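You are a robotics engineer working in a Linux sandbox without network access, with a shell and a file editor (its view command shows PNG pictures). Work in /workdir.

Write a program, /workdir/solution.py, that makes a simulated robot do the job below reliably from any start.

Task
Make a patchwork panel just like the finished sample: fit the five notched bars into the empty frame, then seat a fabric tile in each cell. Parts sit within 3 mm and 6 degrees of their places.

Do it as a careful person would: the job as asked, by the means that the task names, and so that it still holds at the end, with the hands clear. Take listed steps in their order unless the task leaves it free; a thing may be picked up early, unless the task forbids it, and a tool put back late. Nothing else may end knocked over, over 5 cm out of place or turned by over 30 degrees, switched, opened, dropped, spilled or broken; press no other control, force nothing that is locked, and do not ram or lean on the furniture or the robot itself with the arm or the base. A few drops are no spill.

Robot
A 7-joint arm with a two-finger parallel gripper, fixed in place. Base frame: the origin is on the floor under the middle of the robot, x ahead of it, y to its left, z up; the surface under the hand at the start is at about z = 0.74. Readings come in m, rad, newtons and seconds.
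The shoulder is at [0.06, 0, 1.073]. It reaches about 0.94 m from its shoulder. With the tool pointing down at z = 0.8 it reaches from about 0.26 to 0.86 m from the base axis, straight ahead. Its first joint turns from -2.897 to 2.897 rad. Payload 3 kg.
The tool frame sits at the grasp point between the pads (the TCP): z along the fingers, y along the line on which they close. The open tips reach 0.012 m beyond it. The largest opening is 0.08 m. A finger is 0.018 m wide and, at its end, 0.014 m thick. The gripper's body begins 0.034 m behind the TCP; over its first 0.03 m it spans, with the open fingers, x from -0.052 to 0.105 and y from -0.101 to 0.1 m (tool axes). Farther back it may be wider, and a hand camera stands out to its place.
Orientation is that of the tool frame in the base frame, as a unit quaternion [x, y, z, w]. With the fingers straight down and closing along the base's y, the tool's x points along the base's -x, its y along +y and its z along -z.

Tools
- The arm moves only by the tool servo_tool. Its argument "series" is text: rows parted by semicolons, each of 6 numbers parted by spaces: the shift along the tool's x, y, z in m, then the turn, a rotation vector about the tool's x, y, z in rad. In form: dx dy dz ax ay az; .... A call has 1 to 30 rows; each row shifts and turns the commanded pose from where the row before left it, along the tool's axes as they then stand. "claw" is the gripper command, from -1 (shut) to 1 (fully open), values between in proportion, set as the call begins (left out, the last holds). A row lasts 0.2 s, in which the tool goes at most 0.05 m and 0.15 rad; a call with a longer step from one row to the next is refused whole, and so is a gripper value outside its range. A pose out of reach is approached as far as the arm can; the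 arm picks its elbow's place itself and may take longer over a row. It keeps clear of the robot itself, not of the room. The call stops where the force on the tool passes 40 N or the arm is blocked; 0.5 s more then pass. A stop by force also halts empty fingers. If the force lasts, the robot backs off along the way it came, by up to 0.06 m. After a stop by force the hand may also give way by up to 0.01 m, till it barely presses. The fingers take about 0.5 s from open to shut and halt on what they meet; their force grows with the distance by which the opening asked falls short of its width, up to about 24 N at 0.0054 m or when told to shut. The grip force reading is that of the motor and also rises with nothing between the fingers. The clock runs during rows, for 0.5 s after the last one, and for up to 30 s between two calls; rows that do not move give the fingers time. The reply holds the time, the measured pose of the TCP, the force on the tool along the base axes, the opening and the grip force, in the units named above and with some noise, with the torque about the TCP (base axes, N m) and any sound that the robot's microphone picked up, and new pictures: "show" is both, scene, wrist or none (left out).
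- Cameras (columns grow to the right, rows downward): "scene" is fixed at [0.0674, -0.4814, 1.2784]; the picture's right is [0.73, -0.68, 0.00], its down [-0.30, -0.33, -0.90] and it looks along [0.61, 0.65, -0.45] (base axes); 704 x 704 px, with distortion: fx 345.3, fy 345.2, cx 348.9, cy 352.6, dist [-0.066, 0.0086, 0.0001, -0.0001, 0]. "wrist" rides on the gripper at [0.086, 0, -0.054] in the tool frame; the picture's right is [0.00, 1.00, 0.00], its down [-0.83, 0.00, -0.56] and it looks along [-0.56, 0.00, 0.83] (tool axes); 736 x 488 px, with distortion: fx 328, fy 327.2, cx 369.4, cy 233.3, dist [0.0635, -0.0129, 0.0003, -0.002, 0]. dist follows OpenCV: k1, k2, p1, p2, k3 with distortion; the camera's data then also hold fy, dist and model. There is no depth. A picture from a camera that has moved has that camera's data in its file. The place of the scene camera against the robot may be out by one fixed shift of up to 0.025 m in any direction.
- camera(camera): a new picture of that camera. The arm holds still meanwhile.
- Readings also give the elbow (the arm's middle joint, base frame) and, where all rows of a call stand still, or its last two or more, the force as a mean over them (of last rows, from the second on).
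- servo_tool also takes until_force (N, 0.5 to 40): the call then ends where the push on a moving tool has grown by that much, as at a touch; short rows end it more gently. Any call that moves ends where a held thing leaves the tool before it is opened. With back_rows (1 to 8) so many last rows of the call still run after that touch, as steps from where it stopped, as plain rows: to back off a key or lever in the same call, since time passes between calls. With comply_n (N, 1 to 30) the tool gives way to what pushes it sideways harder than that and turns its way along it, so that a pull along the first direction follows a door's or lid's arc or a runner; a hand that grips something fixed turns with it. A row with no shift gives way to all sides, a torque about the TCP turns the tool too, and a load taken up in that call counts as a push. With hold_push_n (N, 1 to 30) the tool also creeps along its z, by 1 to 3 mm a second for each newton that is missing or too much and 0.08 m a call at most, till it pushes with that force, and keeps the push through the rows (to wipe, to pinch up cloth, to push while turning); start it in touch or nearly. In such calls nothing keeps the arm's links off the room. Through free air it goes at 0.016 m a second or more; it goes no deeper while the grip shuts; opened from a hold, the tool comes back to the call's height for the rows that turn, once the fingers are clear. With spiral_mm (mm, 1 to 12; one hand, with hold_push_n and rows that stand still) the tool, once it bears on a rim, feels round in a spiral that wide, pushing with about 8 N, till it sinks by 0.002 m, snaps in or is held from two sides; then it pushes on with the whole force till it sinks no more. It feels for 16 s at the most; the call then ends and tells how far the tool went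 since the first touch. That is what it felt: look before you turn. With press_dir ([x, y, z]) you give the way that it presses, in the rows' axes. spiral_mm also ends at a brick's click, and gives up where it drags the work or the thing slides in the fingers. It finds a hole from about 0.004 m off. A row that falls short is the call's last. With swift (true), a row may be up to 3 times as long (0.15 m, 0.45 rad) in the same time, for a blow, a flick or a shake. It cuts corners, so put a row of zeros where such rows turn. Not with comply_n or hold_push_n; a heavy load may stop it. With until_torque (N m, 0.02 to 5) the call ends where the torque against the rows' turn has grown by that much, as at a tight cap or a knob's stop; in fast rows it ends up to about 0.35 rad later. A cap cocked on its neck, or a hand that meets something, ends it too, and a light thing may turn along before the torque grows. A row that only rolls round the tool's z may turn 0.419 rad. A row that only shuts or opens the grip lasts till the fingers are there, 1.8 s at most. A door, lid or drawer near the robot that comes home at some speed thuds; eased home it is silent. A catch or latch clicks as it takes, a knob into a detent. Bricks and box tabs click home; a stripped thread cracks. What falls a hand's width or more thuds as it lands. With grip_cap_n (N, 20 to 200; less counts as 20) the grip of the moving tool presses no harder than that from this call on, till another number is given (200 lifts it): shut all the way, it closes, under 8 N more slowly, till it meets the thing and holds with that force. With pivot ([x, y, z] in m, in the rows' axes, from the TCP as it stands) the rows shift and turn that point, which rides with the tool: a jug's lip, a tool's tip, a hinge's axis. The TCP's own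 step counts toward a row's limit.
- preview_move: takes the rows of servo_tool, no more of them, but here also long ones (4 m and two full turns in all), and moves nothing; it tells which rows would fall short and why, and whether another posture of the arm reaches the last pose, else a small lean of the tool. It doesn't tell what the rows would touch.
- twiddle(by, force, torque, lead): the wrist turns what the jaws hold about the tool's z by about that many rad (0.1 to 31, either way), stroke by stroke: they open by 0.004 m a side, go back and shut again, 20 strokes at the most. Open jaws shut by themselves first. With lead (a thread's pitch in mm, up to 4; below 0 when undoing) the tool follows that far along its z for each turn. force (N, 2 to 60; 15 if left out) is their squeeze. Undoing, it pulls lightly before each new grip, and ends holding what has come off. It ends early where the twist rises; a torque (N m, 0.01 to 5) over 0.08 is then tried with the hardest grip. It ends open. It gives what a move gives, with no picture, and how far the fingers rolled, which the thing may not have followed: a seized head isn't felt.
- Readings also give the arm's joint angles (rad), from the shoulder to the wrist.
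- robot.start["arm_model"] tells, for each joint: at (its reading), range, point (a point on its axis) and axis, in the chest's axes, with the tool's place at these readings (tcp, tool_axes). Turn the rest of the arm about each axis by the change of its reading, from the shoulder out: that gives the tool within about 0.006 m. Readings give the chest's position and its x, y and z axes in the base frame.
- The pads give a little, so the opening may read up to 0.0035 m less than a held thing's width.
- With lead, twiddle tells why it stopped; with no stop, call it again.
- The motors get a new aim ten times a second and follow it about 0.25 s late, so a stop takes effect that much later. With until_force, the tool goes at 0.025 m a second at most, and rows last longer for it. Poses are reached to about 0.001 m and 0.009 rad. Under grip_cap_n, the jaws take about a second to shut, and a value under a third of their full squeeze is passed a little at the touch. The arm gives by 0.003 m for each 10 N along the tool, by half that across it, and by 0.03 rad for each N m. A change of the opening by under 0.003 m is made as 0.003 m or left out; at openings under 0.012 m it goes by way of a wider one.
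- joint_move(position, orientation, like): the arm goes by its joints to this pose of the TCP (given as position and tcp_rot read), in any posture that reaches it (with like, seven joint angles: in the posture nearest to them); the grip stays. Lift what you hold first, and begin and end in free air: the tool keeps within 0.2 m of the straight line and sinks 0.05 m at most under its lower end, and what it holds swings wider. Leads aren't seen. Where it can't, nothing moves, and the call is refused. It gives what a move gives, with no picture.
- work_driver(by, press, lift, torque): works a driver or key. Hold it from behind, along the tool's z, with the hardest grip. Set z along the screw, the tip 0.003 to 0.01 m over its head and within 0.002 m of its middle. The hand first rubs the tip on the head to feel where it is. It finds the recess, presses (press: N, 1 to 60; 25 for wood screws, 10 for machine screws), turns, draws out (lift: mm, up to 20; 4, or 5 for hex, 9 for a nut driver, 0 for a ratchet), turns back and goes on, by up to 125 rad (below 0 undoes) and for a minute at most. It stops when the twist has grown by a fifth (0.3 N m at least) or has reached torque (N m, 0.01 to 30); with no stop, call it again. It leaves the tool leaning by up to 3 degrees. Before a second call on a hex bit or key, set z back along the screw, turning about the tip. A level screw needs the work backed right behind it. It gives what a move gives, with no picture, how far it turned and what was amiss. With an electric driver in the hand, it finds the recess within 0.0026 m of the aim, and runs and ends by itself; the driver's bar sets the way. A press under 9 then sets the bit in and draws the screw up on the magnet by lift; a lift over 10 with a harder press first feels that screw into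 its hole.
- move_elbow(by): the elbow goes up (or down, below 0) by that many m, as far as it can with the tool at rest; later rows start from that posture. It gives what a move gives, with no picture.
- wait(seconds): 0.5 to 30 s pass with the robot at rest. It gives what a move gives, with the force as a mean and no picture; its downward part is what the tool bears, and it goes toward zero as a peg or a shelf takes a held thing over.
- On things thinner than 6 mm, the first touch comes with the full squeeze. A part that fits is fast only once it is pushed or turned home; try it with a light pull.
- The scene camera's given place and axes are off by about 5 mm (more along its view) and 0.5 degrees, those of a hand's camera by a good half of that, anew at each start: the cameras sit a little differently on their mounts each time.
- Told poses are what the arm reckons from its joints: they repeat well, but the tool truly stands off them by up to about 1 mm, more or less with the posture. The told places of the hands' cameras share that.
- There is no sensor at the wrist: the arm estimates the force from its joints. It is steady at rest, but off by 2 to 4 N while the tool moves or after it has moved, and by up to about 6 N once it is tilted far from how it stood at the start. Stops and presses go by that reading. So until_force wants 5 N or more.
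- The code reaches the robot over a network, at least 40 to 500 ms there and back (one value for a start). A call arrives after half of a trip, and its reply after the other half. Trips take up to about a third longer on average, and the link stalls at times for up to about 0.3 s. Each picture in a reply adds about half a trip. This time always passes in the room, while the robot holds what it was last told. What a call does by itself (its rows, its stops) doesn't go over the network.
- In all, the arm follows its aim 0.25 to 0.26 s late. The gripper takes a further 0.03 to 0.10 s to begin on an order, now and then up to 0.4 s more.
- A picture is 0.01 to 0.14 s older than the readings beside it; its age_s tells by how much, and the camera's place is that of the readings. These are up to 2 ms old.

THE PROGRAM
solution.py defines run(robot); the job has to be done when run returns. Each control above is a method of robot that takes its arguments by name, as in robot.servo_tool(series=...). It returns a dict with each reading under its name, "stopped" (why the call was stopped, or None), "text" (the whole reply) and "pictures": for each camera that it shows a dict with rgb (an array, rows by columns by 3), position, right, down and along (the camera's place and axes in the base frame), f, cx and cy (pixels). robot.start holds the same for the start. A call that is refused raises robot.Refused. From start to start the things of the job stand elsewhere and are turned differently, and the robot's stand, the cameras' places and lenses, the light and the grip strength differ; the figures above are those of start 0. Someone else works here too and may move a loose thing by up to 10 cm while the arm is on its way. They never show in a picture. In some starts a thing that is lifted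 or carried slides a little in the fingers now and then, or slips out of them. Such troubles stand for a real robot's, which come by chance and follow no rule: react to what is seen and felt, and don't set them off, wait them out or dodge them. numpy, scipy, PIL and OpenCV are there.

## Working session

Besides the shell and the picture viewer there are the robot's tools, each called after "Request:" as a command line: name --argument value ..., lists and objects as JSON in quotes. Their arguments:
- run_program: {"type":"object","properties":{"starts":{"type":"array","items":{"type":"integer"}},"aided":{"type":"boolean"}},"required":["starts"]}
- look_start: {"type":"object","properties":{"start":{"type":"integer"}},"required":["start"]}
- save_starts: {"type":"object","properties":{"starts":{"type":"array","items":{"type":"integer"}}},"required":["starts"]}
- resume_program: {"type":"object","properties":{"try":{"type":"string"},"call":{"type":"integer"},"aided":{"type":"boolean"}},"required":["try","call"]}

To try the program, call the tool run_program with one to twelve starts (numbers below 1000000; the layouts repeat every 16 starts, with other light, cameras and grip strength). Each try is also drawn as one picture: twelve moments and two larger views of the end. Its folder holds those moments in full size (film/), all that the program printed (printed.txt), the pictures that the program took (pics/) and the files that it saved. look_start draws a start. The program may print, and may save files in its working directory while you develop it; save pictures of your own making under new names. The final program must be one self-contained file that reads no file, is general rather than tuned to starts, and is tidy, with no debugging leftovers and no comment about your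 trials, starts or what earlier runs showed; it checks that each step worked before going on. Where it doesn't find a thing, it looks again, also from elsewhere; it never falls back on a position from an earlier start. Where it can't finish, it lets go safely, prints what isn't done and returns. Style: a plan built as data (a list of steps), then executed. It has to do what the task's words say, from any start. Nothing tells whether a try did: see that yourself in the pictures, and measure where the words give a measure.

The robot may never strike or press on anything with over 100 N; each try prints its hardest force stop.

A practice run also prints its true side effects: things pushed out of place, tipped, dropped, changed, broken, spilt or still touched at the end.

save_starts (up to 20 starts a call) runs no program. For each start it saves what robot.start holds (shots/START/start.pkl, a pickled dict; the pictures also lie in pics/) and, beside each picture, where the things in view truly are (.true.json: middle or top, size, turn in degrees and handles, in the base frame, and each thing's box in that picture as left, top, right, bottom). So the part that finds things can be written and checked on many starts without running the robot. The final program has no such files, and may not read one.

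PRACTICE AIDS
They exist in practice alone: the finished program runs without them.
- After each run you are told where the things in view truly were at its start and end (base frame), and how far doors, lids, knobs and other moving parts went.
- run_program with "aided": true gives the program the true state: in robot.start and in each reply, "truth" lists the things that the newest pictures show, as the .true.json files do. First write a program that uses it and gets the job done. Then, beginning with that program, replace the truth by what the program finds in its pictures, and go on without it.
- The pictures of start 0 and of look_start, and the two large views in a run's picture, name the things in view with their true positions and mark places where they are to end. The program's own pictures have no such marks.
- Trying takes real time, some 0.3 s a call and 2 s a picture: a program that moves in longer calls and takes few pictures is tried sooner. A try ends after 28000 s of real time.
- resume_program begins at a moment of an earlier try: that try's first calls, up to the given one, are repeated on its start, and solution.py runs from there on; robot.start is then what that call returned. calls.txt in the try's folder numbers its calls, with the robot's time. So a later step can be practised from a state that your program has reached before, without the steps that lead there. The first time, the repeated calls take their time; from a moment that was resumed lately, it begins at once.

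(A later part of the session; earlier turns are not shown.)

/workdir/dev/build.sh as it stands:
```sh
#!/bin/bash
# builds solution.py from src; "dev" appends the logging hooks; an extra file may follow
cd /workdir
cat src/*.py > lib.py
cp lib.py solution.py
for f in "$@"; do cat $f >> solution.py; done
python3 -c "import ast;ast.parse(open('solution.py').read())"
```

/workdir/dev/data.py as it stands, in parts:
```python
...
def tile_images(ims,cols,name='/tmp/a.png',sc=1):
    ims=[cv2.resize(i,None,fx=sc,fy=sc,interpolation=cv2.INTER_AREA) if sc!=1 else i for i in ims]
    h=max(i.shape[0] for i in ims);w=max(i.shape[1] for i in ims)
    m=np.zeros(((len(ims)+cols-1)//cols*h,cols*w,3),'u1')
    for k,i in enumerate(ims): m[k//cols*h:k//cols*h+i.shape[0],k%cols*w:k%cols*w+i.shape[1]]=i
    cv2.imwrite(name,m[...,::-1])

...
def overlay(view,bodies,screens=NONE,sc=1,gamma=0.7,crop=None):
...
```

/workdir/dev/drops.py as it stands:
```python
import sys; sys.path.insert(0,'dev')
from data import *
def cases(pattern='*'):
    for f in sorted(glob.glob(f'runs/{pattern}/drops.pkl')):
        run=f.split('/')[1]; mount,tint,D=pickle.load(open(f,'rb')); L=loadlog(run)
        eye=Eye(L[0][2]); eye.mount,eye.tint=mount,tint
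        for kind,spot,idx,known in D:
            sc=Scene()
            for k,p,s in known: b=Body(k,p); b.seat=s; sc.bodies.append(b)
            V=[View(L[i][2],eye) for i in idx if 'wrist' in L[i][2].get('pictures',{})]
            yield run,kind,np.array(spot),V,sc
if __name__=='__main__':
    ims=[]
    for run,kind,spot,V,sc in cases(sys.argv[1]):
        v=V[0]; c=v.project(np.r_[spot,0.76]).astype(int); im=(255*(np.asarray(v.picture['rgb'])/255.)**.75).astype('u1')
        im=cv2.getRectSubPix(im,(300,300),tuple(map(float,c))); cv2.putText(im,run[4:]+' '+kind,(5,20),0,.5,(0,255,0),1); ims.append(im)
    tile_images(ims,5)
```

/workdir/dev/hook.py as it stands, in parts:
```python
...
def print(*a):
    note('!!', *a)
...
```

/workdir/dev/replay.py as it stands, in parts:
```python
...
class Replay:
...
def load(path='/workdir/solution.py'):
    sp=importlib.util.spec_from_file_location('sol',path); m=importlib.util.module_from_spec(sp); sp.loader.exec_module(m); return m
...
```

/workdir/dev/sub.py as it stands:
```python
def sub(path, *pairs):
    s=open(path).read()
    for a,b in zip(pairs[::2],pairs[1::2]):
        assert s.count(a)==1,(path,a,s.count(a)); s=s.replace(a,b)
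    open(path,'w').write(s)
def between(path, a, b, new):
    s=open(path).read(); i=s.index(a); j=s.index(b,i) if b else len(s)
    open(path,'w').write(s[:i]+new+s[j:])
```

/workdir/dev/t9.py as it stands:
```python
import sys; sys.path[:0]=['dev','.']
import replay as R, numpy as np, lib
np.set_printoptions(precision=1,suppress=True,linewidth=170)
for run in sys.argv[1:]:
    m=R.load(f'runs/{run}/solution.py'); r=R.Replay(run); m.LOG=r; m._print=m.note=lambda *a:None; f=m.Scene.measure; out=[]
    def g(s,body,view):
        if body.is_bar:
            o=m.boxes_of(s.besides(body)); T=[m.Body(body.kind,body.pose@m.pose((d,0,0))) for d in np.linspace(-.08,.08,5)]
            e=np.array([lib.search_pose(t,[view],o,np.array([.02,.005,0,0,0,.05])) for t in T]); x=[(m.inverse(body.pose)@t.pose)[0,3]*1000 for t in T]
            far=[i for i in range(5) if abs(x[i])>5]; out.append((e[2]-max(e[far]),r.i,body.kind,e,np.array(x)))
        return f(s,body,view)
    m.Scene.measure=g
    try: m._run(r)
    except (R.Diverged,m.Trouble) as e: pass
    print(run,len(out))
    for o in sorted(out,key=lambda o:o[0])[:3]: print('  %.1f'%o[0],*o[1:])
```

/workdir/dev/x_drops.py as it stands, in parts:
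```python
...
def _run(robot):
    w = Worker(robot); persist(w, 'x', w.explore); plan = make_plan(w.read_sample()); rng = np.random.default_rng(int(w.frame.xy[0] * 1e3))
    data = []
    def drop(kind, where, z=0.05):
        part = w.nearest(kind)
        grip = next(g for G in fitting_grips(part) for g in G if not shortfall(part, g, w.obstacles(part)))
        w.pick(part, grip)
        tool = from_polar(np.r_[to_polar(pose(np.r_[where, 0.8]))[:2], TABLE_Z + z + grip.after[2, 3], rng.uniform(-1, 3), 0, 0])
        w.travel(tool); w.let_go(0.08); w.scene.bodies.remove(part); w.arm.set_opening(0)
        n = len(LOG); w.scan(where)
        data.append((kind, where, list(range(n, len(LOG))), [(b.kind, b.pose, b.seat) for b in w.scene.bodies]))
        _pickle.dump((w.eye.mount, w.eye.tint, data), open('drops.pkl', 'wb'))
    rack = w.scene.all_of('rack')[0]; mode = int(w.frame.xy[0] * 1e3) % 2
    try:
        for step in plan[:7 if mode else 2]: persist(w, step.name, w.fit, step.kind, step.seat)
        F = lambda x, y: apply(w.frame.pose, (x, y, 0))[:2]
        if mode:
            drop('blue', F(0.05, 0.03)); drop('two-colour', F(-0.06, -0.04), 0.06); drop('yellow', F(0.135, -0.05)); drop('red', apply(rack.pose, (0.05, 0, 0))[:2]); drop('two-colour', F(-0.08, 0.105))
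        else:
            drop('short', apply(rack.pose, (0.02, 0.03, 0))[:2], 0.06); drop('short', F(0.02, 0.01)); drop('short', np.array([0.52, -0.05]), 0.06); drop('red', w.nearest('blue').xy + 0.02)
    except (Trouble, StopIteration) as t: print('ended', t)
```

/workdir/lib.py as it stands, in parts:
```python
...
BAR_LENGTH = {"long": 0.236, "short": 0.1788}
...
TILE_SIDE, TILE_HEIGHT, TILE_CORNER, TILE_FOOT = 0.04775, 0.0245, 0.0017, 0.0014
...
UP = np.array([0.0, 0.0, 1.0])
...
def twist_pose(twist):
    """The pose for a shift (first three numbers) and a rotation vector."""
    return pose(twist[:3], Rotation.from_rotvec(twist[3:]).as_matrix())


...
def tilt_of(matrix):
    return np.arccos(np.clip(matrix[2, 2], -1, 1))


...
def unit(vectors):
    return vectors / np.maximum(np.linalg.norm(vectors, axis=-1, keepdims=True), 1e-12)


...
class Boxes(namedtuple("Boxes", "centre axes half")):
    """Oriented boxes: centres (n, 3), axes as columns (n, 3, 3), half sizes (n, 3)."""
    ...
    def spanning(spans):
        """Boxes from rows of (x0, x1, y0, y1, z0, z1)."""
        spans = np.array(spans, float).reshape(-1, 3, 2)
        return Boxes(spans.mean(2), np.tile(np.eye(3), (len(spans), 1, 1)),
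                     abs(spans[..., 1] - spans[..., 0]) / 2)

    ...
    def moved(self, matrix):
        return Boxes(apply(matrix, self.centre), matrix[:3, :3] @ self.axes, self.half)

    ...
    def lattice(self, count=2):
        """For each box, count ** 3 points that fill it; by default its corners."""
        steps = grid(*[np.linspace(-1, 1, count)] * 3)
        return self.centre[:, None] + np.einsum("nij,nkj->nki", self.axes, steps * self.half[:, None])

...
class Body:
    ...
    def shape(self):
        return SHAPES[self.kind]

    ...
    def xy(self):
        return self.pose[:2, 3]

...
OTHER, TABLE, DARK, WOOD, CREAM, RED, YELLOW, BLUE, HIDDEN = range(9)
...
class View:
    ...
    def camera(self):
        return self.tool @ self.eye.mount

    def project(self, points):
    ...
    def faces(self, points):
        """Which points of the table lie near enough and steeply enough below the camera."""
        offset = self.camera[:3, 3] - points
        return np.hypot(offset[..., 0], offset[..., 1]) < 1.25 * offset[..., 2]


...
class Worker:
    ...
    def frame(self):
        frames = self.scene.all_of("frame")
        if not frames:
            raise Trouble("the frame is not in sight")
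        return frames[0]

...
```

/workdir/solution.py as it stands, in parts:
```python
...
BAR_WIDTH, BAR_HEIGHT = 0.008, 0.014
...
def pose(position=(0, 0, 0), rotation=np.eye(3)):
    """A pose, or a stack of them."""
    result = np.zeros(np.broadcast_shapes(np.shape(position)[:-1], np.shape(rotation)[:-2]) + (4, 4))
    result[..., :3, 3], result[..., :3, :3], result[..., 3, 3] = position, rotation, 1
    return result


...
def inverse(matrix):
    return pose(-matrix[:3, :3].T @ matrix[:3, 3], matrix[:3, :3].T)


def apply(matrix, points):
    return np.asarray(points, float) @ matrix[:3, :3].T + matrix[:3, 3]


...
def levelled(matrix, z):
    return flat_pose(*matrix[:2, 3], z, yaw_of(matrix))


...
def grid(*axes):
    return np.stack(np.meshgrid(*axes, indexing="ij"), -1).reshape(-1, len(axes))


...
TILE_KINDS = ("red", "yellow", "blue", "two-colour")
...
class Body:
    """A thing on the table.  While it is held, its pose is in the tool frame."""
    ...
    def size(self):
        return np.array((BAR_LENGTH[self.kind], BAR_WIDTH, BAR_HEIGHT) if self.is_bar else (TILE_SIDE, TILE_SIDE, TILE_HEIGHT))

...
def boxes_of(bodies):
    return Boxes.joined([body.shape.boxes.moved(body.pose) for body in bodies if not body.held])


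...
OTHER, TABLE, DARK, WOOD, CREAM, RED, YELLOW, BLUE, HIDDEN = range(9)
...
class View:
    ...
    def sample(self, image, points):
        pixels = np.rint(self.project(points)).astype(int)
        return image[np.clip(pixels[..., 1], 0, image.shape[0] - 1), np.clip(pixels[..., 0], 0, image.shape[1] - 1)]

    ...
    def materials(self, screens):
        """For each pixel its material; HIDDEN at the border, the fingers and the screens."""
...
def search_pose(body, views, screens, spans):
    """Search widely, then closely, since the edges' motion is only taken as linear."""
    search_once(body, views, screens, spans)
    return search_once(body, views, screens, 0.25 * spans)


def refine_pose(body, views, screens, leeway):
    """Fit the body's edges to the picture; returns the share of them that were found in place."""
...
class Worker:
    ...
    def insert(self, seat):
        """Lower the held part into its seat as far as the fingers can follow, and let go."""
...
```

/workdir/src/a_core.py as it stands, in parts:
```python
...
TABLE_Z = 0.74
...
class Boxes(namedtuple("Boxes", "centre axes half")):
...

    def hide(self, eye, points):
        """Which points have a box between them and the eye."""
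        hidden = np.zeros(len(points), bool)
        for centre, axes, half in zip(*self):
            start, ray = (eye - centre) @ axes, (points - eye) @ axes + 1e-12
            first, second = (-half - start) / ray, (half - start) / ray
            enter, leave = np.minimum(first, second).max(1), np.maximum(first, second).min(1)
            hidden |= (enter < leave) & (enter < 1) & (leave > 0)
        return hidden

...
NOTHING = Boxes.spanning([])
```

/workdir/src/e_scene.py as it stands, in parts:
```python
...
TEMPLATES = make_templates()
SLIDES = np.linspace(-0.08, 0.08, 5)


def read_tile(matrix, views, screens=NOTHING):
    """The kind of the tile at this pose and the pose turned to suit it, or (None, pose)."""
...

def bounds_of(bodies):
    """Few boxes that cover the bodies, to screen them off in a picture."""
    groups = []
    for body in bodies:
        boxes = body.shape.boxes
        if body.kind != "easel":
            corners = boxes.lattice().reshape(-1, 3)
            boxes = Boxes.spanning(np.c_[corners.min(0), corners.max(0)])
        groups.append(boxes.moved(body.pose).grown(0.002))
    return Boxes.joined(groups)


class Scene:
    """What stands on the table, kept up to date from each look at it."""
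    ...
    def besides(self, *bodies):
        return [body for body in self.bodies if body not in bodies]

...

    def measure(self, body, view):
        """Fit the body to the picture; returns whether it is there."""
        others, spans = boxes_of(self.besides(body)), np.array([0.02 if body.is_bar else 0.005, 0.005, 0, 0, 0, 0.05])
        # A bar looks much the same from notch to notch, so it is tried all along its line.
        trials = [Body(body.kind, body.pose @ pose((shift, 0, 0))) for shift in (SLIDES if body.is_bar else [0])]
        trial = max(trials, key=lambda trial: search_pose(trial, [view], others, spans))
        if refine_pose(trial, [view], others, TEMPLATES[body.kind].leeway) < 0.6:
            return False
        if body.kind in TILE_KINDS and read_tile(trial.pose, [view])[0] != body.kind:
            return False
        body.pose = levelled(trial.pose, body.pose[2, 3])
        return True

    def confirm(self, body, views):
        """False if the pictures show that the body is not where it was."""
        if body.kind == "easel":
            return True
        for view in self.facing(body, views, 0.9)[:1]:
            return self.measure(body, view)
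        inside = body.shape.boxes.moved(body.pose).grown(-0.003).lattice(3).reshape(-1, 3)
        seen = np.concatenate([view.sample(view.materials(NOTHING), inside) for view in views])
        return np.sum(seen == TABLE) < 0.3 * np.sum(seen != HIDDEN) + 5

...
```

```bash
cd /workdir && python3 - <<'E'
import sys; sys.path.insert(0,'dev')
from sub import *
between('src/e_scene.py','    def measure(self, body, view):','    def confirm(self','''    def measure(self, body, view):
        """Fit the body to the picture; returns whether it is there."""
        others = [other for other in self.besides(body) if not other.held]
        for slide in (0, 0.04, -0.04, 0.08, -0.08) if body.is_bar else [0]:
            trial = Body(body.kind, body.pose @ pose((slide, 0, 0)))
            search_pose(trial, [view], boxes_of(others), np.array([0.02 if body.is_bar else 0.005, 0.005, 0, 0, 0, 0.05]))
            if (refine_pose(trial, [view], boxes_of(others), TEMPLATES[body.kind].leeway) > 0.6
                    and looks_right(trial, view, bounds_of(others))):
                body.pose = levelled(trial.pose, body.pose[2, 3])
                return True
        return False

''')
sub('src/e_scene.py','SLIDES = np.linspace(-0.08, 0.08, 5)\n','','''def bounds_of(bodies):''','''def looks_right(body, view, screens):
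    """Edges alone do not tell one tile from another, nor a bar from one that lies a notch farther on."""
    if not body.is_bar:
        return body.kind not in TILE_KINDS or read_tile(body.pose, [view])[0] == body.kind
    along = np.arange(-0.16, 0.16, 0.001)
    seen = view.sample(view.materials(screens), apply(body.pose, grid(along, [0], [0.7 * BAR_HEIGHT])))
    beyond = abs(along) - body.size[0] / 2
    return np.sum(seen[beyond < -0.002] == TABLE) < 6 and np.sum(seen[abs(beyond - 0.025) < 0.01] == WOOD) < 15


def bounds_of(bodies):''')
open('dev/t9.py','w').write('''import sys; sys.path[:0]=['dev','.']
import replay as R, numpy as np, lib
for run in sys.argv[1:]:
    m=R.load(f'runs/{run}/solution.py'); r=R.Replay(run); m.LOG=r; m._print=m.note=lambda *a:None; f=m.Scene.measure; out=[]
    def g(s,body,view):
        if not body.is_bar: return f(s,body,view)
        p=body.pose; res=[]
        for d in (0,.057,-.057,.04):
            body.pose=p@m.pose((d,0,0)); ok=lib.Scene.measure(s,body,view); res.append(round((m.inverse(p)@body.pose)[0,3]*1000) if ok else None)
        body.pose=p; old=f(s,body,view); x=(m.inverse(p)@body.pose)[0,3]*1000
        out.append((r.i,body.kind,old,round(x),res)); return old
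    m.Scene.measure=g
    try: m._run(r)
    except (R.Diverged,m.Trouble,TypeError) as e: pass
    print(run,len(out),[o for o in out if any(q is None or abs(q-o[3])>2 for q in o[4])])
''')
E
dev/build.sh
python3 dev/t9.py 021_start18 020_start22 020_start23 020_start25 2>&1 | tail -20 & python3 dev/t9.py 020_start24 020_start26 021_start28 021_start29 021_start30 > /tmp/o2 2>&1; wait; tail -22 /tmp/o2
```

```text
021_start18 6 [(51, 'long', True, -6, [-63, None, -63, None])]
020_start22 14 [(60, 'long', True, 0, [0, -10, -7, 0]), (83, 'long', True, 0, [0, -10, -8, 0]), (86, 'long', True, 0, [0, -9, -9, 0]), (132, 'short', True, 1, [1, 58, -57, 39]), (132, 'short', True, 1, [1, 43, -57, 29]), (160, 'short', True, 0, [0, 0, -36, 0]), (189, 'short', True, 0, [0, 0, -40, 0])]
020_start23 7 [(106, 'short', True, 2, [2, 2, -56, 2]), (106, 'short', True, 1, [1, 39, -83, 28]), (143, 'short', True, 1, [1, 1, -64, 1]), (170, 'short', True, 0, [0, 0, -65, 0])]
020_start25 9 [(32, 'short', True, 0, [0, 0, -57, 0]), (73, 'long', True, 0, [0, 10, -9, 0]), (120, 'short', True, 0, [0, 40, -57, 26])]
020_start24 8 [(31, 'long', True, 0, [0, 115, 0, 0]), (31, 'long', True, 0, [0, 0, -9, 0]), (75, 'long', True, 0, [None, None, None, None]), (100, 'short', True, 0, [0, 62, 0, 96]), (100, 'short', True, 0, [0, 57, -41, 57]), (130, 'short', True, 0, [0, 69, 0, 83]), (154, 'short', True, 0, [0, 58, 0, 58])]
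020_start26 8 [(119, 'short', True, 0, [0, 0, -63, 0]), (142, 'short', True, 1, [1, 1, -63, 1]), (166, 'short', True, 0, [0, 0, -65, 0])]
021_start28 5 [(30, 'long', True, 0, [0, 103, 0, 80]), (57, 'long', True, 0, [0, 98, 0, 82]), (79, 'short', True, 0, [0, 34, -62, 34]), (104, 'short', True, 0, [0, 75, 0, 92]), (133, 'short', True, 0, [0, 57, 0, 76])]
021_start29 7 [(32, 'long', True, 1, [1, 106, 1, 1]), (32, 'short', True, 1, [1, 58, -45, 58]), (53, 'long', True, 1, [1, 115, 1, 67]), (75, 'short', True, 0, [0, 77, 0, 48]), (75, 'short', True, 0, [0, 57, -41, 57]), (101, 'short', True, 0, [0, 63, 0, 41]), (130, 'short', True, 0, [0, 77, 0, 43])]
021_start30 8 [(32, 'long', True, 1, [1, 116, 1, 1]), (32, 'short', True, 1, [1, 59, -44, 59]), (55, 'long', True, 1, [1, 116, 1, 1]), (55, 'short', True, 1, [1, 58, -42, 58]), (79, 'short', True, 0, [0, 76, 0, 58]), (79, 'short', True, 0, [0, 58, -40, 58]), (100, 'short', True, 0, [0, 75, -48, 55]), (126, 'short', True, 0, [0, 59, -54, 60])]
```

```bash
cd /workdir && cat dev/mat.py | head -20; python3 dev/mat.py 020_start24 75; grep -n -B3 -A3 '^  7[2-5] ' runs/020_start24/trace.txt | cut -c1-170 | head -12
```

```text
# python3 dev/mat.py RUN i j .. : pictures beside their material maps
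import sys; sys.path.insert(0,'dev')
from data import *
L=loadlog(sys.argv[1]); eye=Eye(L[0][2]); V={i:View(r,eye) for i,(n,k,r) in enumerate(L) if i and 'wrist' in r.get('pictures',{})}
eye.learn_tint(list(V.values())[:8]); print(eye.tint); ims=[]
for a in sys.argv[2:]:
    i=max(k for k in V if k<=int(a)); im=np.array(V[i].picture['rgb']); cv2.putText(im,str(i),(5,20),0,.7,(0,255,0),2)
    ims+=[im,np.r_[PAL,[(0,0,0)]].astype('u1')[V[i].materials(NONE)]]
tile_images(ims,4,sc=.6)
[-0.1343  0.1   ]
23-  64   park
24-  68    STOP stopped in row 5: touch [0.7, -0.6, 2.3] 0.0075
25-  68    let_go 0.02
26:  72  pick long(0.610 0.405 0.740 -120) grip([ 0.  0. 15.] o24 ypr[180.   0.   0.])
27-  83   measure_held -> 0.83 w7.5 [-0.9 0.3 -1.3 | -0 28 -1]
28-  83  insert
29-  85   sight -> 0.97 0.96 [2.1 -1.0 42.0 | -5 -30 -2] hand [1.0 -0.0 -0.2 | 0 -25 2] F[1.5, -0.8, -1.1]
```

View /tmp/a.png

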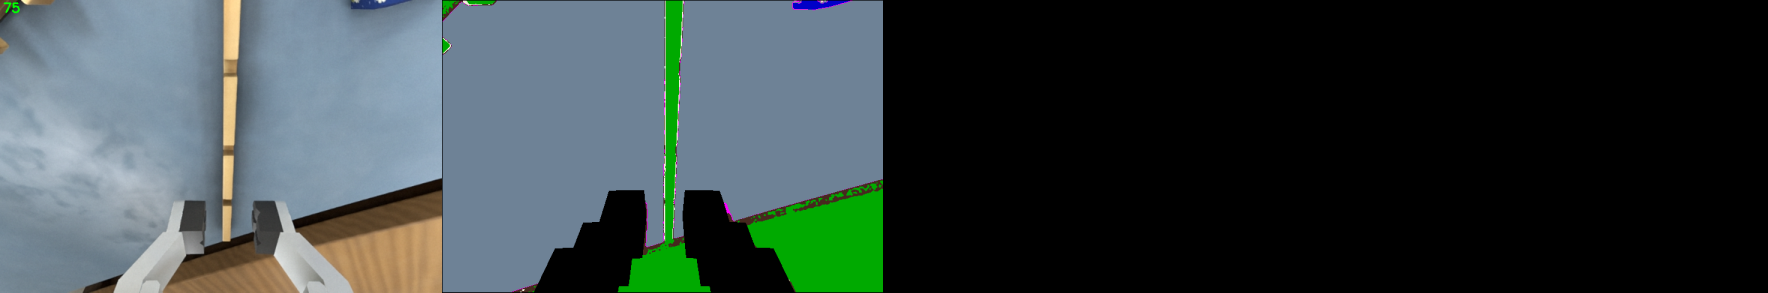

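```bash
cd /workdir && python3 - <<'E'
import sys; sys.path.insert(0,'dev')
from sub import *
between('src/e_scene.py','    along = np.arange(-0.16, 0.16, 0.001)','def bounds_of','''    along = np.arange(-0.16, 0.16, 0.001)
    lines = apply(body.pose, grid((-0.016, 0, 0.016), along, [0.7 * BAR_HEIGHT])[:, [1, 0, 2]])
    left, middle, right = view.sample(view.materials(screens), lines).reshape(3, -1)
    beyond, strip = abs(along) - body.size[0] / 2, (middle == WOOD) & (left == TABLE) & (right == TABLE)
    return np.sum(middle[beyond < -0.002] == TABLE) < 6 and np.sum(strip[abs(beyond - 0.025) < 0.01]) < 12


''')
sub('dev/x_drops.py',"mode = int(w.frame.xy[0] * 1e3) % 2","mode = 0")
E
dev/build.sh dev/hook.py dev/x_drops.py
python3 dev/t9.py 021_start18 020_start24 2>&1 | cut -c1-400
```

```text
021_start18 6 [(51, 'long', True, -6, [-63, None, -63, None])]
020_start24 8 [(31, 'long', True, 0, [0, 58, 0, 58]), (31, 'long', True, 0, [0, 0, -9, 0]), (75, 'long', True, 0, [0, 57, 0, 57]), (100, 'short', True, 0, [0, 62, 0, 33]), (100, 'short', True, 0, [0, 57, -41, 57]), (130, 'short', True, 0, [0, 69, 0, 34]), (154, 'short', True, 0, [0, 58, 0, 58])]
```

Request:
run_program --starts '[19,28,29,31]'

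```text
start 19: the program ran to its end; ended at 306 s after 156 calls; force stops 0; side effects: panel bar4 is still touched; picture: runs/022_start19/film.png
truly, at the start (base frame, m): empty panel frame middle [0.663, 0.109, 0.752], turned 0.0 degrees; long lattice bar middle [0.725, 0.366, 0.762], turned -85.0 degrees; long lattice bar middle [0.768, 0.379, 0.747], turned 104.0 degrees; short lattice bar middle [0.645, 0.36, 0.762], turned -85.0 degrees; short lattice bar middle [0.605, 0.357, 0.762], turned -85.0 degrees; short lattice bar middle [0.566, 0.354, 0.762], turned -85.0 degrees; red fabric tile middle [0.668, -0.099, 0.752], turned 33.0 degrees; two-colour fabric tile middle [0.469, -0.072, 0.752], turned 47.0 degrees; two-colour fabric tile middle [0.721, -0.179, 0.752], turned 161.0 degrees; red fabric tile middle [0.836, -0.221, 0.752], turned -159.0 degrees; yellow fabric tile middle [0.476, 0.196, 0.752], turned -105.0 degrees; blue fabric tile middle [0.799, -0.377, 0.752], turned 4.0 degrees; blue fabric tile middle [0.52, 0.526, 0.752], turned -24.0 degrees; yellow fabric tile middle [0.737, -0.29, 0.752], turned 174.0 degrees; red fabric tile middle [0.445, -0.247, 0.752], turned 70.0 degrees; two-colour fabric tile middle [0.555, -0.059, 0.752], turned -134.0 degrees
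truly, at the end (base frame, m): empty panel frame middle [0.663, 0.109, 0.752], turned 0.0 degrees; long lattice bar middle [0.663, 0.081, 0.757], turned 0.0 degrees; long lattice bar middle [0.663, 0.137, 0.757], turned 180.0 degrees; short lattice bar middle [0.646, 0.36, 0.762], turned -85.0 degrees; short lattice bar middle [0.688, 0.117, 0.771], turned 153.0 degrees; short lattice bar middle [0.697, 0.357, 0.762], turned 163.0 degrees; red fabric tile middle [0.668, -0.099, 0.752], turned 33.0 degrees; two-colour fabric tile middle [0.469, -0.072, 0.752], turned 47.0 degrees; two-colour fabric tile middle [0.721, -0.179, 0.752], turned 161.0 degrees; red fabric tile middle [0.836, -0.221, 0.752], turned -159.0 degrees; yellow fabric tile middle [0.476, 0.196, 0.752], turned -105.0 degrees; blue fabric tile middle [0.799, -0.377, 0.752], turned 4.0 degrees; blue fabric tile middle [0.52, 0.526, 0.752], turned -24.0 degrees; yellow fabric tile middle [0.737, -0.29, 0.752], turned 174.0 degrees; red fabric tile middle [0.445, -0.247, 0.752], turned 70.0 degrees; two-colour fabric tile middle [0.555, -0.059, 0.752], turned -134.0 degrees

start 28: the program ran to its end; ended at 218 s after 110 calls; force stops 0; side effects: panel bar4 is still touched; picture: runs/022_start28/film.png
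truly, at the start (base frame, m): empty panel frame middle [0.477, 0.027, 0.752], turned 57.0 degrees; long lattice bar middle [0.765, 0.326, 0.762], turned -84.0 degrees; long lattice bar middle [0.725, 0.322, 0.762], turned -84.0 degrees; short lattice bar middle [0.686, 0.317, 0.762], turned -84.0 degrees; short lattice bar middle [0.646, 0.313, 0.762], turned -84.0 degrees; short lattice bar middle [0.606, 0.309, 0.762], turned -84.0 degrees; red fabric tile middle [0.685, -0.016, 0.752], turned 153.0 degrees; two-colour fabric tile middle [0.671, -0.352, 0.752], turned 85.0 degrees; two-colour fabric tile middle [0.484, -0.183, 0.752], turned 61.0 degrees; red fabric tile middle [0.763, -0.437, 0.752], turned 151.0 degrees; yellow fabric tile middle [0.469, 0.28, 0.752], turned 77.0 degrees; blue fabric tile middle [0.377, -0.205, 0.752], turned 122.0 degrees; blue fabric tile middle [0.57, 0.471, 0.752], turned -86.0 degrees; yellow fabric tile middle [0.864, -0.26, 0.752], turned -128.0 degrees; red fabric tile middle [0.776, -0.137, 0.752], turned 6.0 degrees; two-colour fabric tile middle [0.472, -0.335, 0.752], turned 48.0 degrees
truly, at the end (base frame, m): empty panel frame middle [0.477, 0.027, 0.752], turned 57.0 degrees; long lattice bar middle [0.453, 0.042, 0.757], turned -123.0 degrees; long lattice bar middle [0.501, 0.011, 0.757], turned -123.0 degrees; short lattice bar middle [0.686, 0.318, 0.762], turned -84.0 degrees; short lattice bar middle [0.646, 0.313, 0.762], turned -84.0 degrees; short lattice bar middle [0.725, 0.293, 0.773], turned -7.0 degrees; yellow fabric tile middle [0.469, 0.28, 0.752], turned 77.0 degrees; blue fabric tile middle [0.377, -0.205, 0.752], turned 122.0 degrees; blue fabric tile middle [0.57, 0.471, 0.752], turned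 -86.0 degrees; yellow fabric tile middle [0.864, -0.26, 0.752], turned -128.0 degrees; red fabric tile middle [0.776, -0.137, 0.752], turned 6.0 degrees; red fabric tile middle [0.348, 0.344, 0.752], turned -132.0 degrees; lattice bar rest middle [0.686, 0.317, 0.75], turned -84.0 degrees; finished sample middle [0.932, 0.114, 0.838], turned -97.0 degrees

start 29: the program ran to its end; ended at 300 s after 185 calls; force stops 0; side effects: none; picture: runs/022_start29/film.png
truly, at the start (base frame, m): empty panel frame middle [0.628, 0.028, 0.752], turned 162.0 degrees; long lattice bar middle [0.74, 0.322, 0.762], turned -85.0 degrees; long lattice bar middle [0.701, 0.318, 0.762], turned -85.0 degrees; short lattice bar middle [0.661, 0.315, 0.762], turned -85.0 degrees; short lattice bar middle [0.621, 0.311, 0.762], turned -85.0 degrees; short lattice bar middle [0.581, 0.308, 0.762], turned -85.0 degrees; red fabric tile middle [0.779, -0.233, 0.752], turned -57.0 degrees; two-colour fabric tile middle [0.664, -0.171, 0.752], turned -122.0 degrees; two-colour fabric tile middle [0.566, -0.206, 0.752], turned -96.0 degrees; red fabric tile middle [0.695, -0.297, 0.752], turned 122.0 degrees; yellow fabric tile middle [0.385, 0.383, 0.752], turned 32.0 degrees; blue fabric tile middle [0.692, -0.403, 0.752], turned -5.0 degrees; blue fabric tile middle [0.604, 0.48, 0.752], turned 116.0 degrees; yellow fabric tile middle [0.41, -0.354, 0.752], turned 98.0 degrees; red fabric tile middle [0.611, -0.352, 0.752], turned 54.0 degrees; two-colour fabric tile middle [0.615, -0.278, 0.752], turned -87.0 degrees
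truly, at the end (base frame, m): empty panel frame middle [0.628, 0.028, 0.752], turned 162.0 degrees; long lattice bar middle [0.636, 0.055, 0.757], turned -18.0 degrees; long lattice bar middle [0.619, 0.001, 0.757], turned -18.0 degrees; short lattice bar middle [0.515, -0.055, 0.768], turned -116.0 degrees; short lattice bar middle [0.651, 0.035, 0.771], turned -117.0 degrees; short lattice bar middle [0.744, 0.248, 0.762], turned -156.0 degrees; red fabric tile middle [0.779, -0.233, 0.752], turned -57.0 degrees; two-colour fabric tile middle [0.664, -0.171, 0.752], turned -122.0 degrees; two-colour fabric tile middle [0.566, -0.206, 0.752], turned -96.0 degrees; red fabric tile middle [0.695, -0.297, 0.752], turned 122.0 degrees; yellow fabric tile middle [0.385, 0.383, 0.752], turned 32.0 degrees; blue fabric tile middle [0.692, -0.403, 0.752], turned -5.0 degrees; blue fabric tile middle [0.604, 0.48, 0.752], turned 116.0 degrees; yellow fabric tile middle [0.41, -0.354, 0.752], turned 98.0 degrees; red fabric tile middle [0.611, -0.352, 0.752], turned 54.0 degrees; two-colour fabric tile middle [0.615, -0.278, 0.752], turned -87.0 degrees

start 31: the program ran to its end; ended at 165 s after 93 calls; force stops 0; side effects: panel bar4 is still touched; picture: runs/022_start31/film.png
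truly, at the start (base frame, m): empty panel frame middle [0.739, 0.045, 0.752], turned -74.0 degrees; long lattice bar middle [0.597, 0.436, 0.747], turned -104.0 degrees; long lattice bar middle [0.577, 0.136, 0.747], turned 96.0 degrees; short lattice bar middle [0.842, 0.326, 0.762], turned -118.0 degrees; short lattice bar middle [0.806, 0.345, 0.762], turned -118.0 degrees; short lattice bar middle [0.771, 0.363, 0.762], turned -118.0 degrees; red fabric tile middle [0.557, -0.196, 0.752], turned 136.0 degrees; two-colour fabric tile middle [0.759, -0.162, 0.752], turned -101.0 degrees; two-colour fabric tile middle [0.412, -0.091, 0.752], turned 140.0 degrees; red fabric tile middle [0.548, -0.05, 0.752], turned -72.0 degrees; yellow fabric tile middle [0.396, 0.027, 0.752], turned 36.0 degrees; blue fabric tile middle [0.399, -0.232, 0.752], turned 79.0 degrees; blue fabric tile middle [0.508, 0.04, 0.752], turned 94.0 degrees; yellow fabric tile middle [0.721, -0.398, 0.752], turned -134.0 degrees; red fabric tile middle [0.603, -0.419, 0.752], turned -27.0 degrees; two-colour fabric tile middle [0.761, -0.296, 0.752], turned -12.0 degrees
truly, at the end (base frame, m): empty panel frame middle [0.739, 0.045, 0.752], turned -74.0 degrees; long lattice bar middle [0.767, 0.053, 0.757], turned -74.0 degrees; long lattice bar middle [0.712, 0.037, 0.757], turned 106.0 degrees; short lattice bar middle [0.842, 0.326, 0.762], turned -118.0 degrees; short lattice bar middle [0.806, 0.345, 0.762], turned -118.0 degrees; short lattice bar middle [0.771, 0.363, 0.812], turned -118.0 degrees; red fabric tile middle [0.557, -0.196, 0.752], turned 136.0 degrees; two-colour fabric tile middle [0.759, -0.162, 0.752], turned -101.0 degrees; two-colour fabric tile middle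 [0.412, -0.091, 0.752], turned 140.0 degrees; red fabric tile middle [0.548, -0.05, 0.752], turned -72.0 degrees; yellow fabric tile middle [0.396, 0.027, 0.752], turned 36.0 degrees; blue fabric tile middle [0.399, -0.232, 0.752], turned 79.0 degrees; blue fabric tile middle [0.508, 0.04, 0.752], turned 94.0 degrees; yellow fabric tile middle [0.721, -0.398, 0.752], turned -134.0 degrees; red fabric tile middle [0.603, -0.419, 0.752], turned -27.0 degrees; two-colour fabric tile middle [0.761, -0.296, 0.752], turned -12.0 degrees
```

```bash
cd /workdir && for s in 19 28 29 31; do tail -4 runs/022_start$s/trace.txt | cut -c1-150; done; python3 dev/drops.py '022*'
```

```text
 148 pick short(0.644 0.360 0.755 -86) grip([ 5. -0. 15.] o24 ypr[180.   0.   0.])
 156  STOP stopped in row 6: touch [0.9, -1.5, 2.8] 0.0241
 156 !! ended the arm was stopped: stopped in row 6: the force on the tool changed by as much as was asked; the commanded pose now lies on the row's l
 156 END clock 305.4 cpu 14
 102 pick short(0.647 0.312 0.755 -84) grip([ 5. -0. 15.] o24 ypr[180.   0.   0.])
 110  STOP stopped in row 4: touch [-1.1, 1.4, 0.5] 0.024
 110 !! ended the arm was stopped: stopped in row 4: the force on the tool changed by as much as was asked; the commanded pose now lies on the row's l
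 110 END clock 217.8 cpu 10
 158 pick red(0.405 0.253 0.740 -32) grip([ 0.  0. 20.] o64 ypr[0. 0. 0.])
 168  measure_held -> 1.00 w47.2 [-0.6 0.2 0.7 | 0 2 -1]
 171 let_go 0.08
 185 END clock 300.0 cpu 11
  82 pick short(0.770 0.364 0.755 62) grip([-5.  0. 15.] o24 ypr[0. 0. 0.])
  93  measure_held -> 0.94 w7.2 [-0.0 -0.1 -0.3 | 0 7 1]
  93 !! ended no free way there
  93 END clock 164.6 cpu 11
```

View /tmp/a.png

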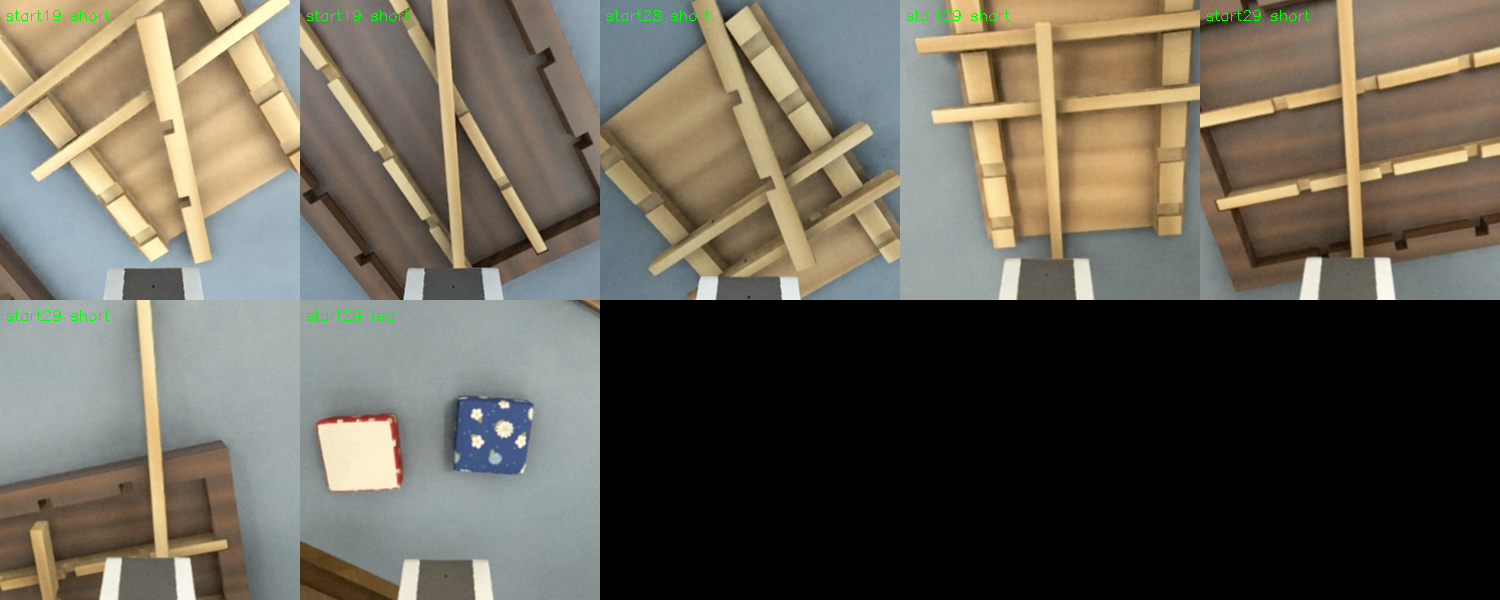

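```bash
cd /workdir && cat > src/e_stray.py <<'E'
# -------------------------------------------------------- parts that have fallen

def relief(views, spot):
    """Points on what stands round the spot, and their materials, by sweeping a plane upward.

    The first view is the middle one; of two opposite views the better match
    counts, since a point may be hidden from one of them.
    """
    def picture(view, points):
        pixels = np.float32(view.project(points)).reshape(len(steps), len(steps), 2)
        return cv2.remap(np.log(view.image + 20), pixels, None, cv2.INTER_LINEAR)

    def on_rays(heights):
        return ground + (eye - ground) * np.reshape(heights, (-1, 1)) / (eye[2] - TABLE_Z)

    steps, heights = np.arange(-0.18, 0.18, 0.0012), np.arange(0, 0.085, 0.0015)
    ground, eye = grid(spot[0] + steps, spot[1] + steps, [TABLE_Z]), views[0].camera[:3, 3]
    reference, costs = picture(views[0], ground), []
    for height in heights:
        differences = [picture(view, on_rays(height)) - reference for view in views[1:]]
        errors = [cv2.blur(abs(change - 0.7 * cv2.blur(change, (9, 9))).sum(2), (5, 5)) for change in differences]
        costs.append((np.minimum(errors[0], errors[2]) + np.minimum(errors[1], errors[3])).ravel())
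    costs = np.array(costs)
    best, materials = costs.argmin(0), views[0].sample(views[0].materials(NOTHING), ground)
    rival = np.where(abs(heights[:, None] - heights[best]) > 0.007, costs, np.inf).min(0)
    sure = (costs.min(0) < 0.7 * rival) & (materials != TABLE) & (materials != HIDDEN)
    return on_rays(heights[best])[sure], materials[sure]


E
python3 - <<'E'
import sys; sys.path.insert(0,'/workdir/dev')
from sub import *
sub('/workdir/src/a_core.py','''    def hide(self, eye, points):''','''    def distances(self, points):
        """How far each point is outside of the nearest box (below 0: inside)."""
        result = np.full(len(points), np.inf)
        for centre, axes, half in zip(*self):
            excess = abs((points - centre) @ axes) - half
            result = np.minimum(result, np.linalg.norm(np.maximum(excess, 0), axis=1) + np.minimum(excess.max(1), 0))
        return result

    def hide(self, eye, points):''')
E
dev/build.sh; cat > dev/t10.py <<'E'
import sys,time; sys.path.insert(0,'dev')
from drops import *
ims=[]; out=[]
for run,kind,spot,V,sc in cases('02[12]*'):
    t=time.time(); P,M=relief(V,spot); t=time.time()-t
    far=(boxes_of(sc.bodies).distances(P)>0.004)&(P[:,2]>TABLE_Z+0.004)
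    out.append((P,M))
    im=np.zeros((250,250,3),'u1'); ij=np.int32((P[:,:2]-spot)/0.0013+125); ok=((ij>=0)&(ij<250)).all(1)
    col=cv2.applyColorMap(np.uint8((P[:,2]-TABLE_Z)/0.07*255).clip(0,255)[:,None],cv2.COLORMAP_JET)[:,0,::-1]
    for m,c in ((ok&~far,(70,70,70)),(ok&far,None)): im[ij[m,0],ij[m,1]]=col[m] if c is None else c
    cv2.putText(im,run[9:]+kind+' %.1f'%t,(5,15),0,.5,(255,255,255),1); ims.append(im)
tile_images(ims,6); pickle.dump(out,open('/tmp/relief.pkl','wb'))
E
python3 dev/t10.py
```

```text
(no output)
```

View /tmp/a.png

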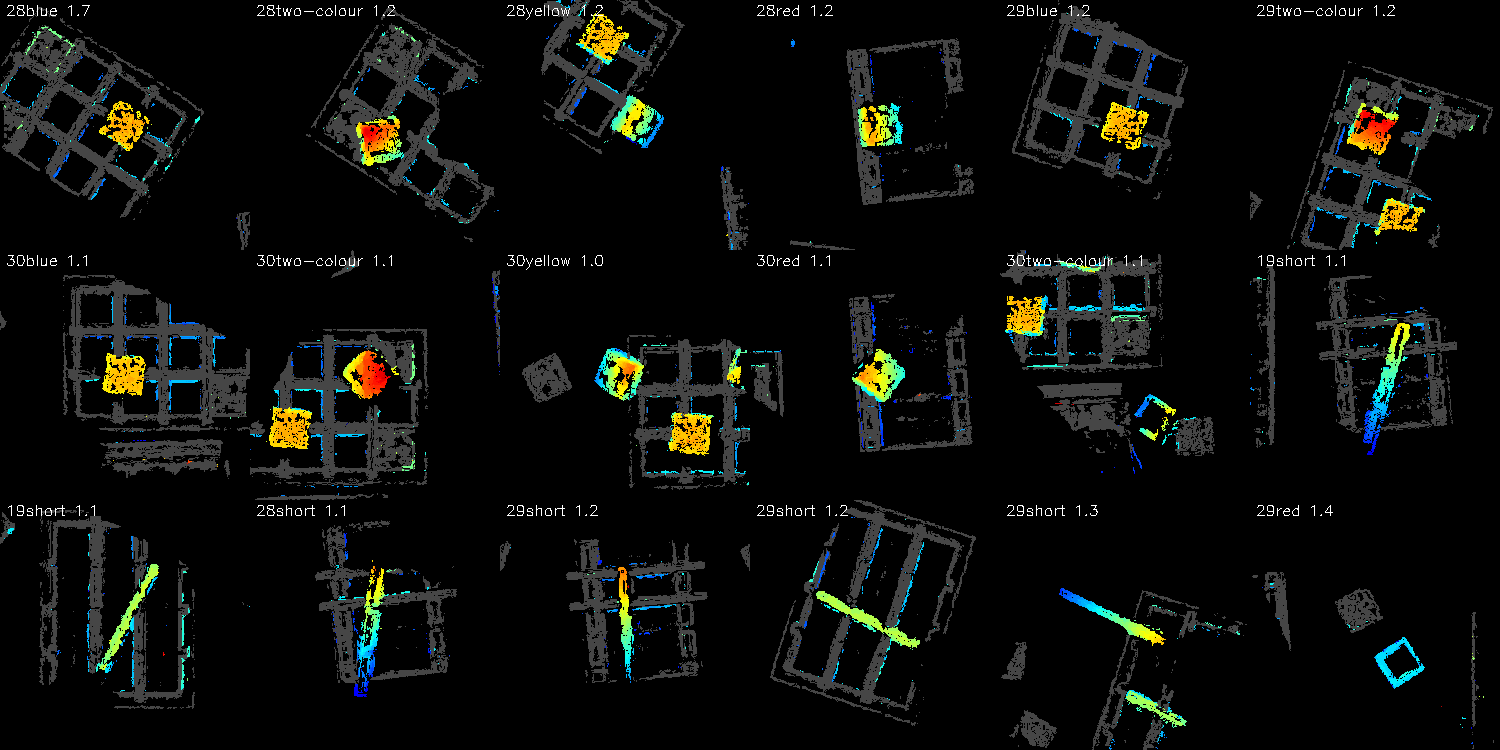

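```bash
cd /workdir && python3 - <<'E'
import sys; sys.path.insert(0,'/workdir/dev')
from sub import *
sub('src/e_stray.py','''    """Points on what stands round the spot, and their materials, by sweeping a plane upward.''','''    """Points on what stands round the spot, found by sweeping a plane upward.''',
'''    return on_rays(heights[best])[sure], materials[sure]
''','''    return on_rays(heights[best])[sure]


def bar_guesses(kind, points):
    """Poses of a bar along the line that runs through the most points, lying on any of its faces."""
    length, random = BAR_LENGTH[kind], np.random.default_rng(0)
    lines = [np.linalg.norm(np.cross(points - a, unit(b - a)), axis=1) < 0.008
             for a, b in random.choice(points, (300, 2)) if np.linalg.norm(b - a) > 0.04]
    if not lines:
        return
    points = points[max(lines, key=np.sum)]
    middle = points.mean(0)
    along = np.linalg.svd(points - middle, full_matrices=False)[2][0]
    across = unit(np.cross(UP, along))
    low, high = np.percentile((points - middle) @ along, (0.5, 99.5))
    places = [(low + high) / 2] if abs(high - low - length) < 0.02 else [low + length / 2, high - length / 2]
    for place, roll in itertools.product(places, np.arange(12) * np.pi / 6):
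        line = pose(middle + place * along - 0.004 * UP, np.c_[along, across, np.cross(along, across)])
        yield line @ twist_pose(np.r_[0, 0, 0, roll, 0, 0]) @ pose(-UP * BAR_HEIGHT / 2)


def tile_guesses(points):
    """Poses of a tile whose surface runs through the densest clump of points."""
    block = Boxes.spanning([np.outer((TILE_SIDE, TILE_SIDE, TILE_HEIGHT), (-0.5, 0.5))])
    points, found = points[::1 + len(points) // 1000], []
    points = points[max((np.linalg.norm(points - point, axis=1) < 0.05 for point in points), key=np.sum)]
    for yaw, tilt in np.radians(grid(range(0, 360, 30), (10, 50, 80))):
        turn = Rotation.from_euler("ZY", (yaw, tilt)).as_matrix()
        start = pose(np.median(points, 0) - UP * (abs(turn[2]) @ block.half[0]) * 0.6, turn)
        fit = least_squares(lambda twist: block.moved(start @ twist_pose(twist)).distances(points), np.zeros(6),
                            x_scale=np.repeat((0.01, 0.3), 3), loss="cauchy", f_scale=0.0015, max_nfev=25)
        found.append((fit.cost, start @ twist_pose(fit.x)))
    kept = []
    for _, matrix in sorted(found, key=lambda item: item[0]):
        if len(kept) < 6 and all(abs(block.moved(other).distances(block.moved(matrix).lattice()[0])).max() > 0.004 for other in kept):
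            kept.append(matrix)
    for matrix, roll in itertools.product(kept, (0, np.pi)):
        yield matrix @ twist_pose(np.r_[0, 0, 0, roll, 0, 0]) @ pose(-UP * TILE_HEIGHT / 2)


def locate(kind, points, views, screens):
    """The part that best explains the points and the pictures, however it lies, or None."""
    spans = np.array([0.015, 0.004, 0.004, 0.25, 0.03, 0.03] if kind in BAR_LENGTH else [0.003] * 3 + [0.07] * 3)
    trials = [Body(kind, matrix) for matrix in (bar_guesses(kind, points) if kind in BAR_LENGTH else tile_guesses(points))]
    rated = [(search_pose(trial, views, screens, spans), refine_pose(trial, views, screens, spans), trial) for trial in trials]
    return sorted(rated, key=lambda r: -r[0])
''')
E
dev/build.sh; cat > dev/t11.py <<'E'
import sys,time; sys.path.insert(0,'dev')
from drops import *
ims=[]; R=pickle.load(open('/tmp/relief.pkl','rb')); which=eval(sys.argv[1])
for n,((run,kind,spot,V,sc),(P,M)) in enumerate(zip(cases('02[12]*'),R)):
    if n not in which: continue
    O=boxes_of(sc.bodies); P=P[(O.distances(P)>0.005)&(P[:,2]>TABLE_Z+0.004)]
    t=time.time(); rated=locate(kind,P,V,O); t=time.time()-t
    print(n,run,kind,len(P),'%.1fs'%t,' | '.join('%.0f %.2f tilt%.0f n%d'%(e,s,np.degrees(tilt_of(b.pose)),(b.shape.boxes.moved(b.pose).distances(P)<.004).sum()) for e,s,b in rated[:5]))
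    b=rated[0][2]; im=overlay(V[0],[b],O,sc=2,crop=20); cv2.putText(im,str(n),(5,20),0,.7,(0,255,0),2); ims.append(im)
tile_images(ims,6,name=sys.argv[2])
E
OMP_NUM_THREADS=1 python3 dev/t11.py '[11,12,13,14,15,16]' /tmp/b.png > /tmp/o2 2>&1 & OMP_NUM_THREADS=1 python3 dev/t11.py '[0,1,2,3,4,5,6,7,8,9,10,17]' /tmp/a.png; wait; cat /tmp/o2
```

```text
0 021_start28 blue 1931 4.3s 70 0.92 tilt0 n1704 | 22 0.80 tilt176 n1541 | 11 0.53 tilt89 n1082 | 10 0.38 tilt84 n994 | 9 0.49 tilt91 n1145
1 021_start28 two-colour 2489 3.9s 104 0.96 tilt33 n2309 | 62 0.94 tilt147 n2331 | 24 0.52 tilt117 n1282 | 21 0.52 tilt65 n1354 | 21 0.51 tilt62 n1435
2 021_start28 yellow 4340 5.1s 81 0.92 tilt1 n2246 | 36 0.87 tilt177 n1985 | 23 0.49 tilt86 n1420 | 21 0.58 tilt92 n1443 | 12 0.49 tilt90 n1375
3 021_start28 red 1956 2.2s 65 0.86 tilt35 n1855 | 28 0.56 tilt63 n1104 | 27 0.90 tilt148 n1894 | 18 0.42 tilt94 n1137 | 16 0.41 tilt85 n1141
4 021_start29 blue 1977 3.7s 65 0.88 tilt1 n1783 | 19 0.65 tilt177 n1246 | 15 0.51 tilt84 n1269 | 13 0.49 tilt85 n1201 | 12 0.43 tilt84 n1173
5 021_start29 two-colour 4488 5.1s 89 0.95 tilt19 n2235 | 59 0.95 tilt161 n2010 | 17 0.49 tilt76 n1325 | 17 0.45 tilt61 n1358 | 15 0.46 tilt83 n1316
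6 021_start30 blue 2484 4.4s 62 0.89 tilt1 n2087 | 19 0.66 tilt178 n1982 | 17 0.46 tilt87 n1340 | 12 0.40 tilt94 n1213 | 12 0.54 tilt96 n1232
7 021_start30 two-colour 5268 3.8s 83 0.97 tilt22 n2464 | 80 0.97 tilt22 n2464 | 34 0.96 tilt155 n2381 | 30 0.94 tilt153 n2279 | 10 0.41 tilt75 n1255
8 021_start30 yellow 5282 5.4s 85 0.82 tilt2 n2399 | 52 0.77 tilt175 n2107 | 25 0.63 tilt84 n1352 | 18 0.51 tilt89 n1450 | 16 0.75 tilt88 n1206
9 021_start30 red 2391 5.5s 65 0.91 tilt24 n2189 | 36 0.87 tilt155 n2146 | 19 0.45 tilt70 n1279 | 17 0.47 tilt77 n1459 | 17 0.54 tilt85 n1367
10 021_start30 two-colour 4084 4.8s 72 0.93 tilt1 n2324 | 46 0.91 tilt179 n1945 | 15 0.53 tilt90 n1628 | 15 0.56 tilt92 n1550 | 14 0.54 tilt88 n1520
17 022_start29 red 1187 4.0s 85 0.91 tilt3 n1107 | 49 0.49 tilt37 n618 | 37 0.86 tilt177 n1120 | 35 0.63 tilt152 n1117 | 18 0.37 tilt79 n562
11 022_start19 short 2251 8.1s 170 0.82 tilt91 n2003 | 149 0.81 tilt92 n1991 | 139 0.83 tilt88 n1975 | 113 0.49 tilt145 n1913 | 105 0.57 tilt35 n1692
12 022_start19 short 1913 13.8s 117 0.78 tilt180 n1516 | 115 0.77 tilt180 n1516 | 111 0.77 tilt180 n1516 | 87 0.91 tilt0 n1542 | 82 0.68 tilt180 n1473
13 022_start28 short 1965 6.9s 143 0.84 tilt90 n1570 | 140 0.83 tilt91 n1553 | 128 0.84 tilt91 n1560 | 110 0.59 tilt147 n1261 | 102 0.59 tilt38 n1658
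14 022_start29 short 1448 14.7s 97 0.79 tilt167 n1180 | 89 0.78 tilt167 n1179 | 88 0.78 tilt167 n1180 | 87 0.51 tilt161 n1200 | 70 0.64 tilt167 n1158
15 022_start29 short 2058 12.8s 115 0.59 tilt173 n1685 | 105 0.71 tilt180 n1639 | 100 0.71 tilt179 n1639 | 85 0.53 tilt174 n1691 | 84 0.84 tilt0 n1672
16 022_start29 short 2914 12.5s 105 0.73 tilt166 n1549 | 93 0.73 tilt166 n1549 | 92 0.67 tilt165 n1562 | 90 0.84 tilt14 n1583 | 68 0.62 tilt166 n1562
```

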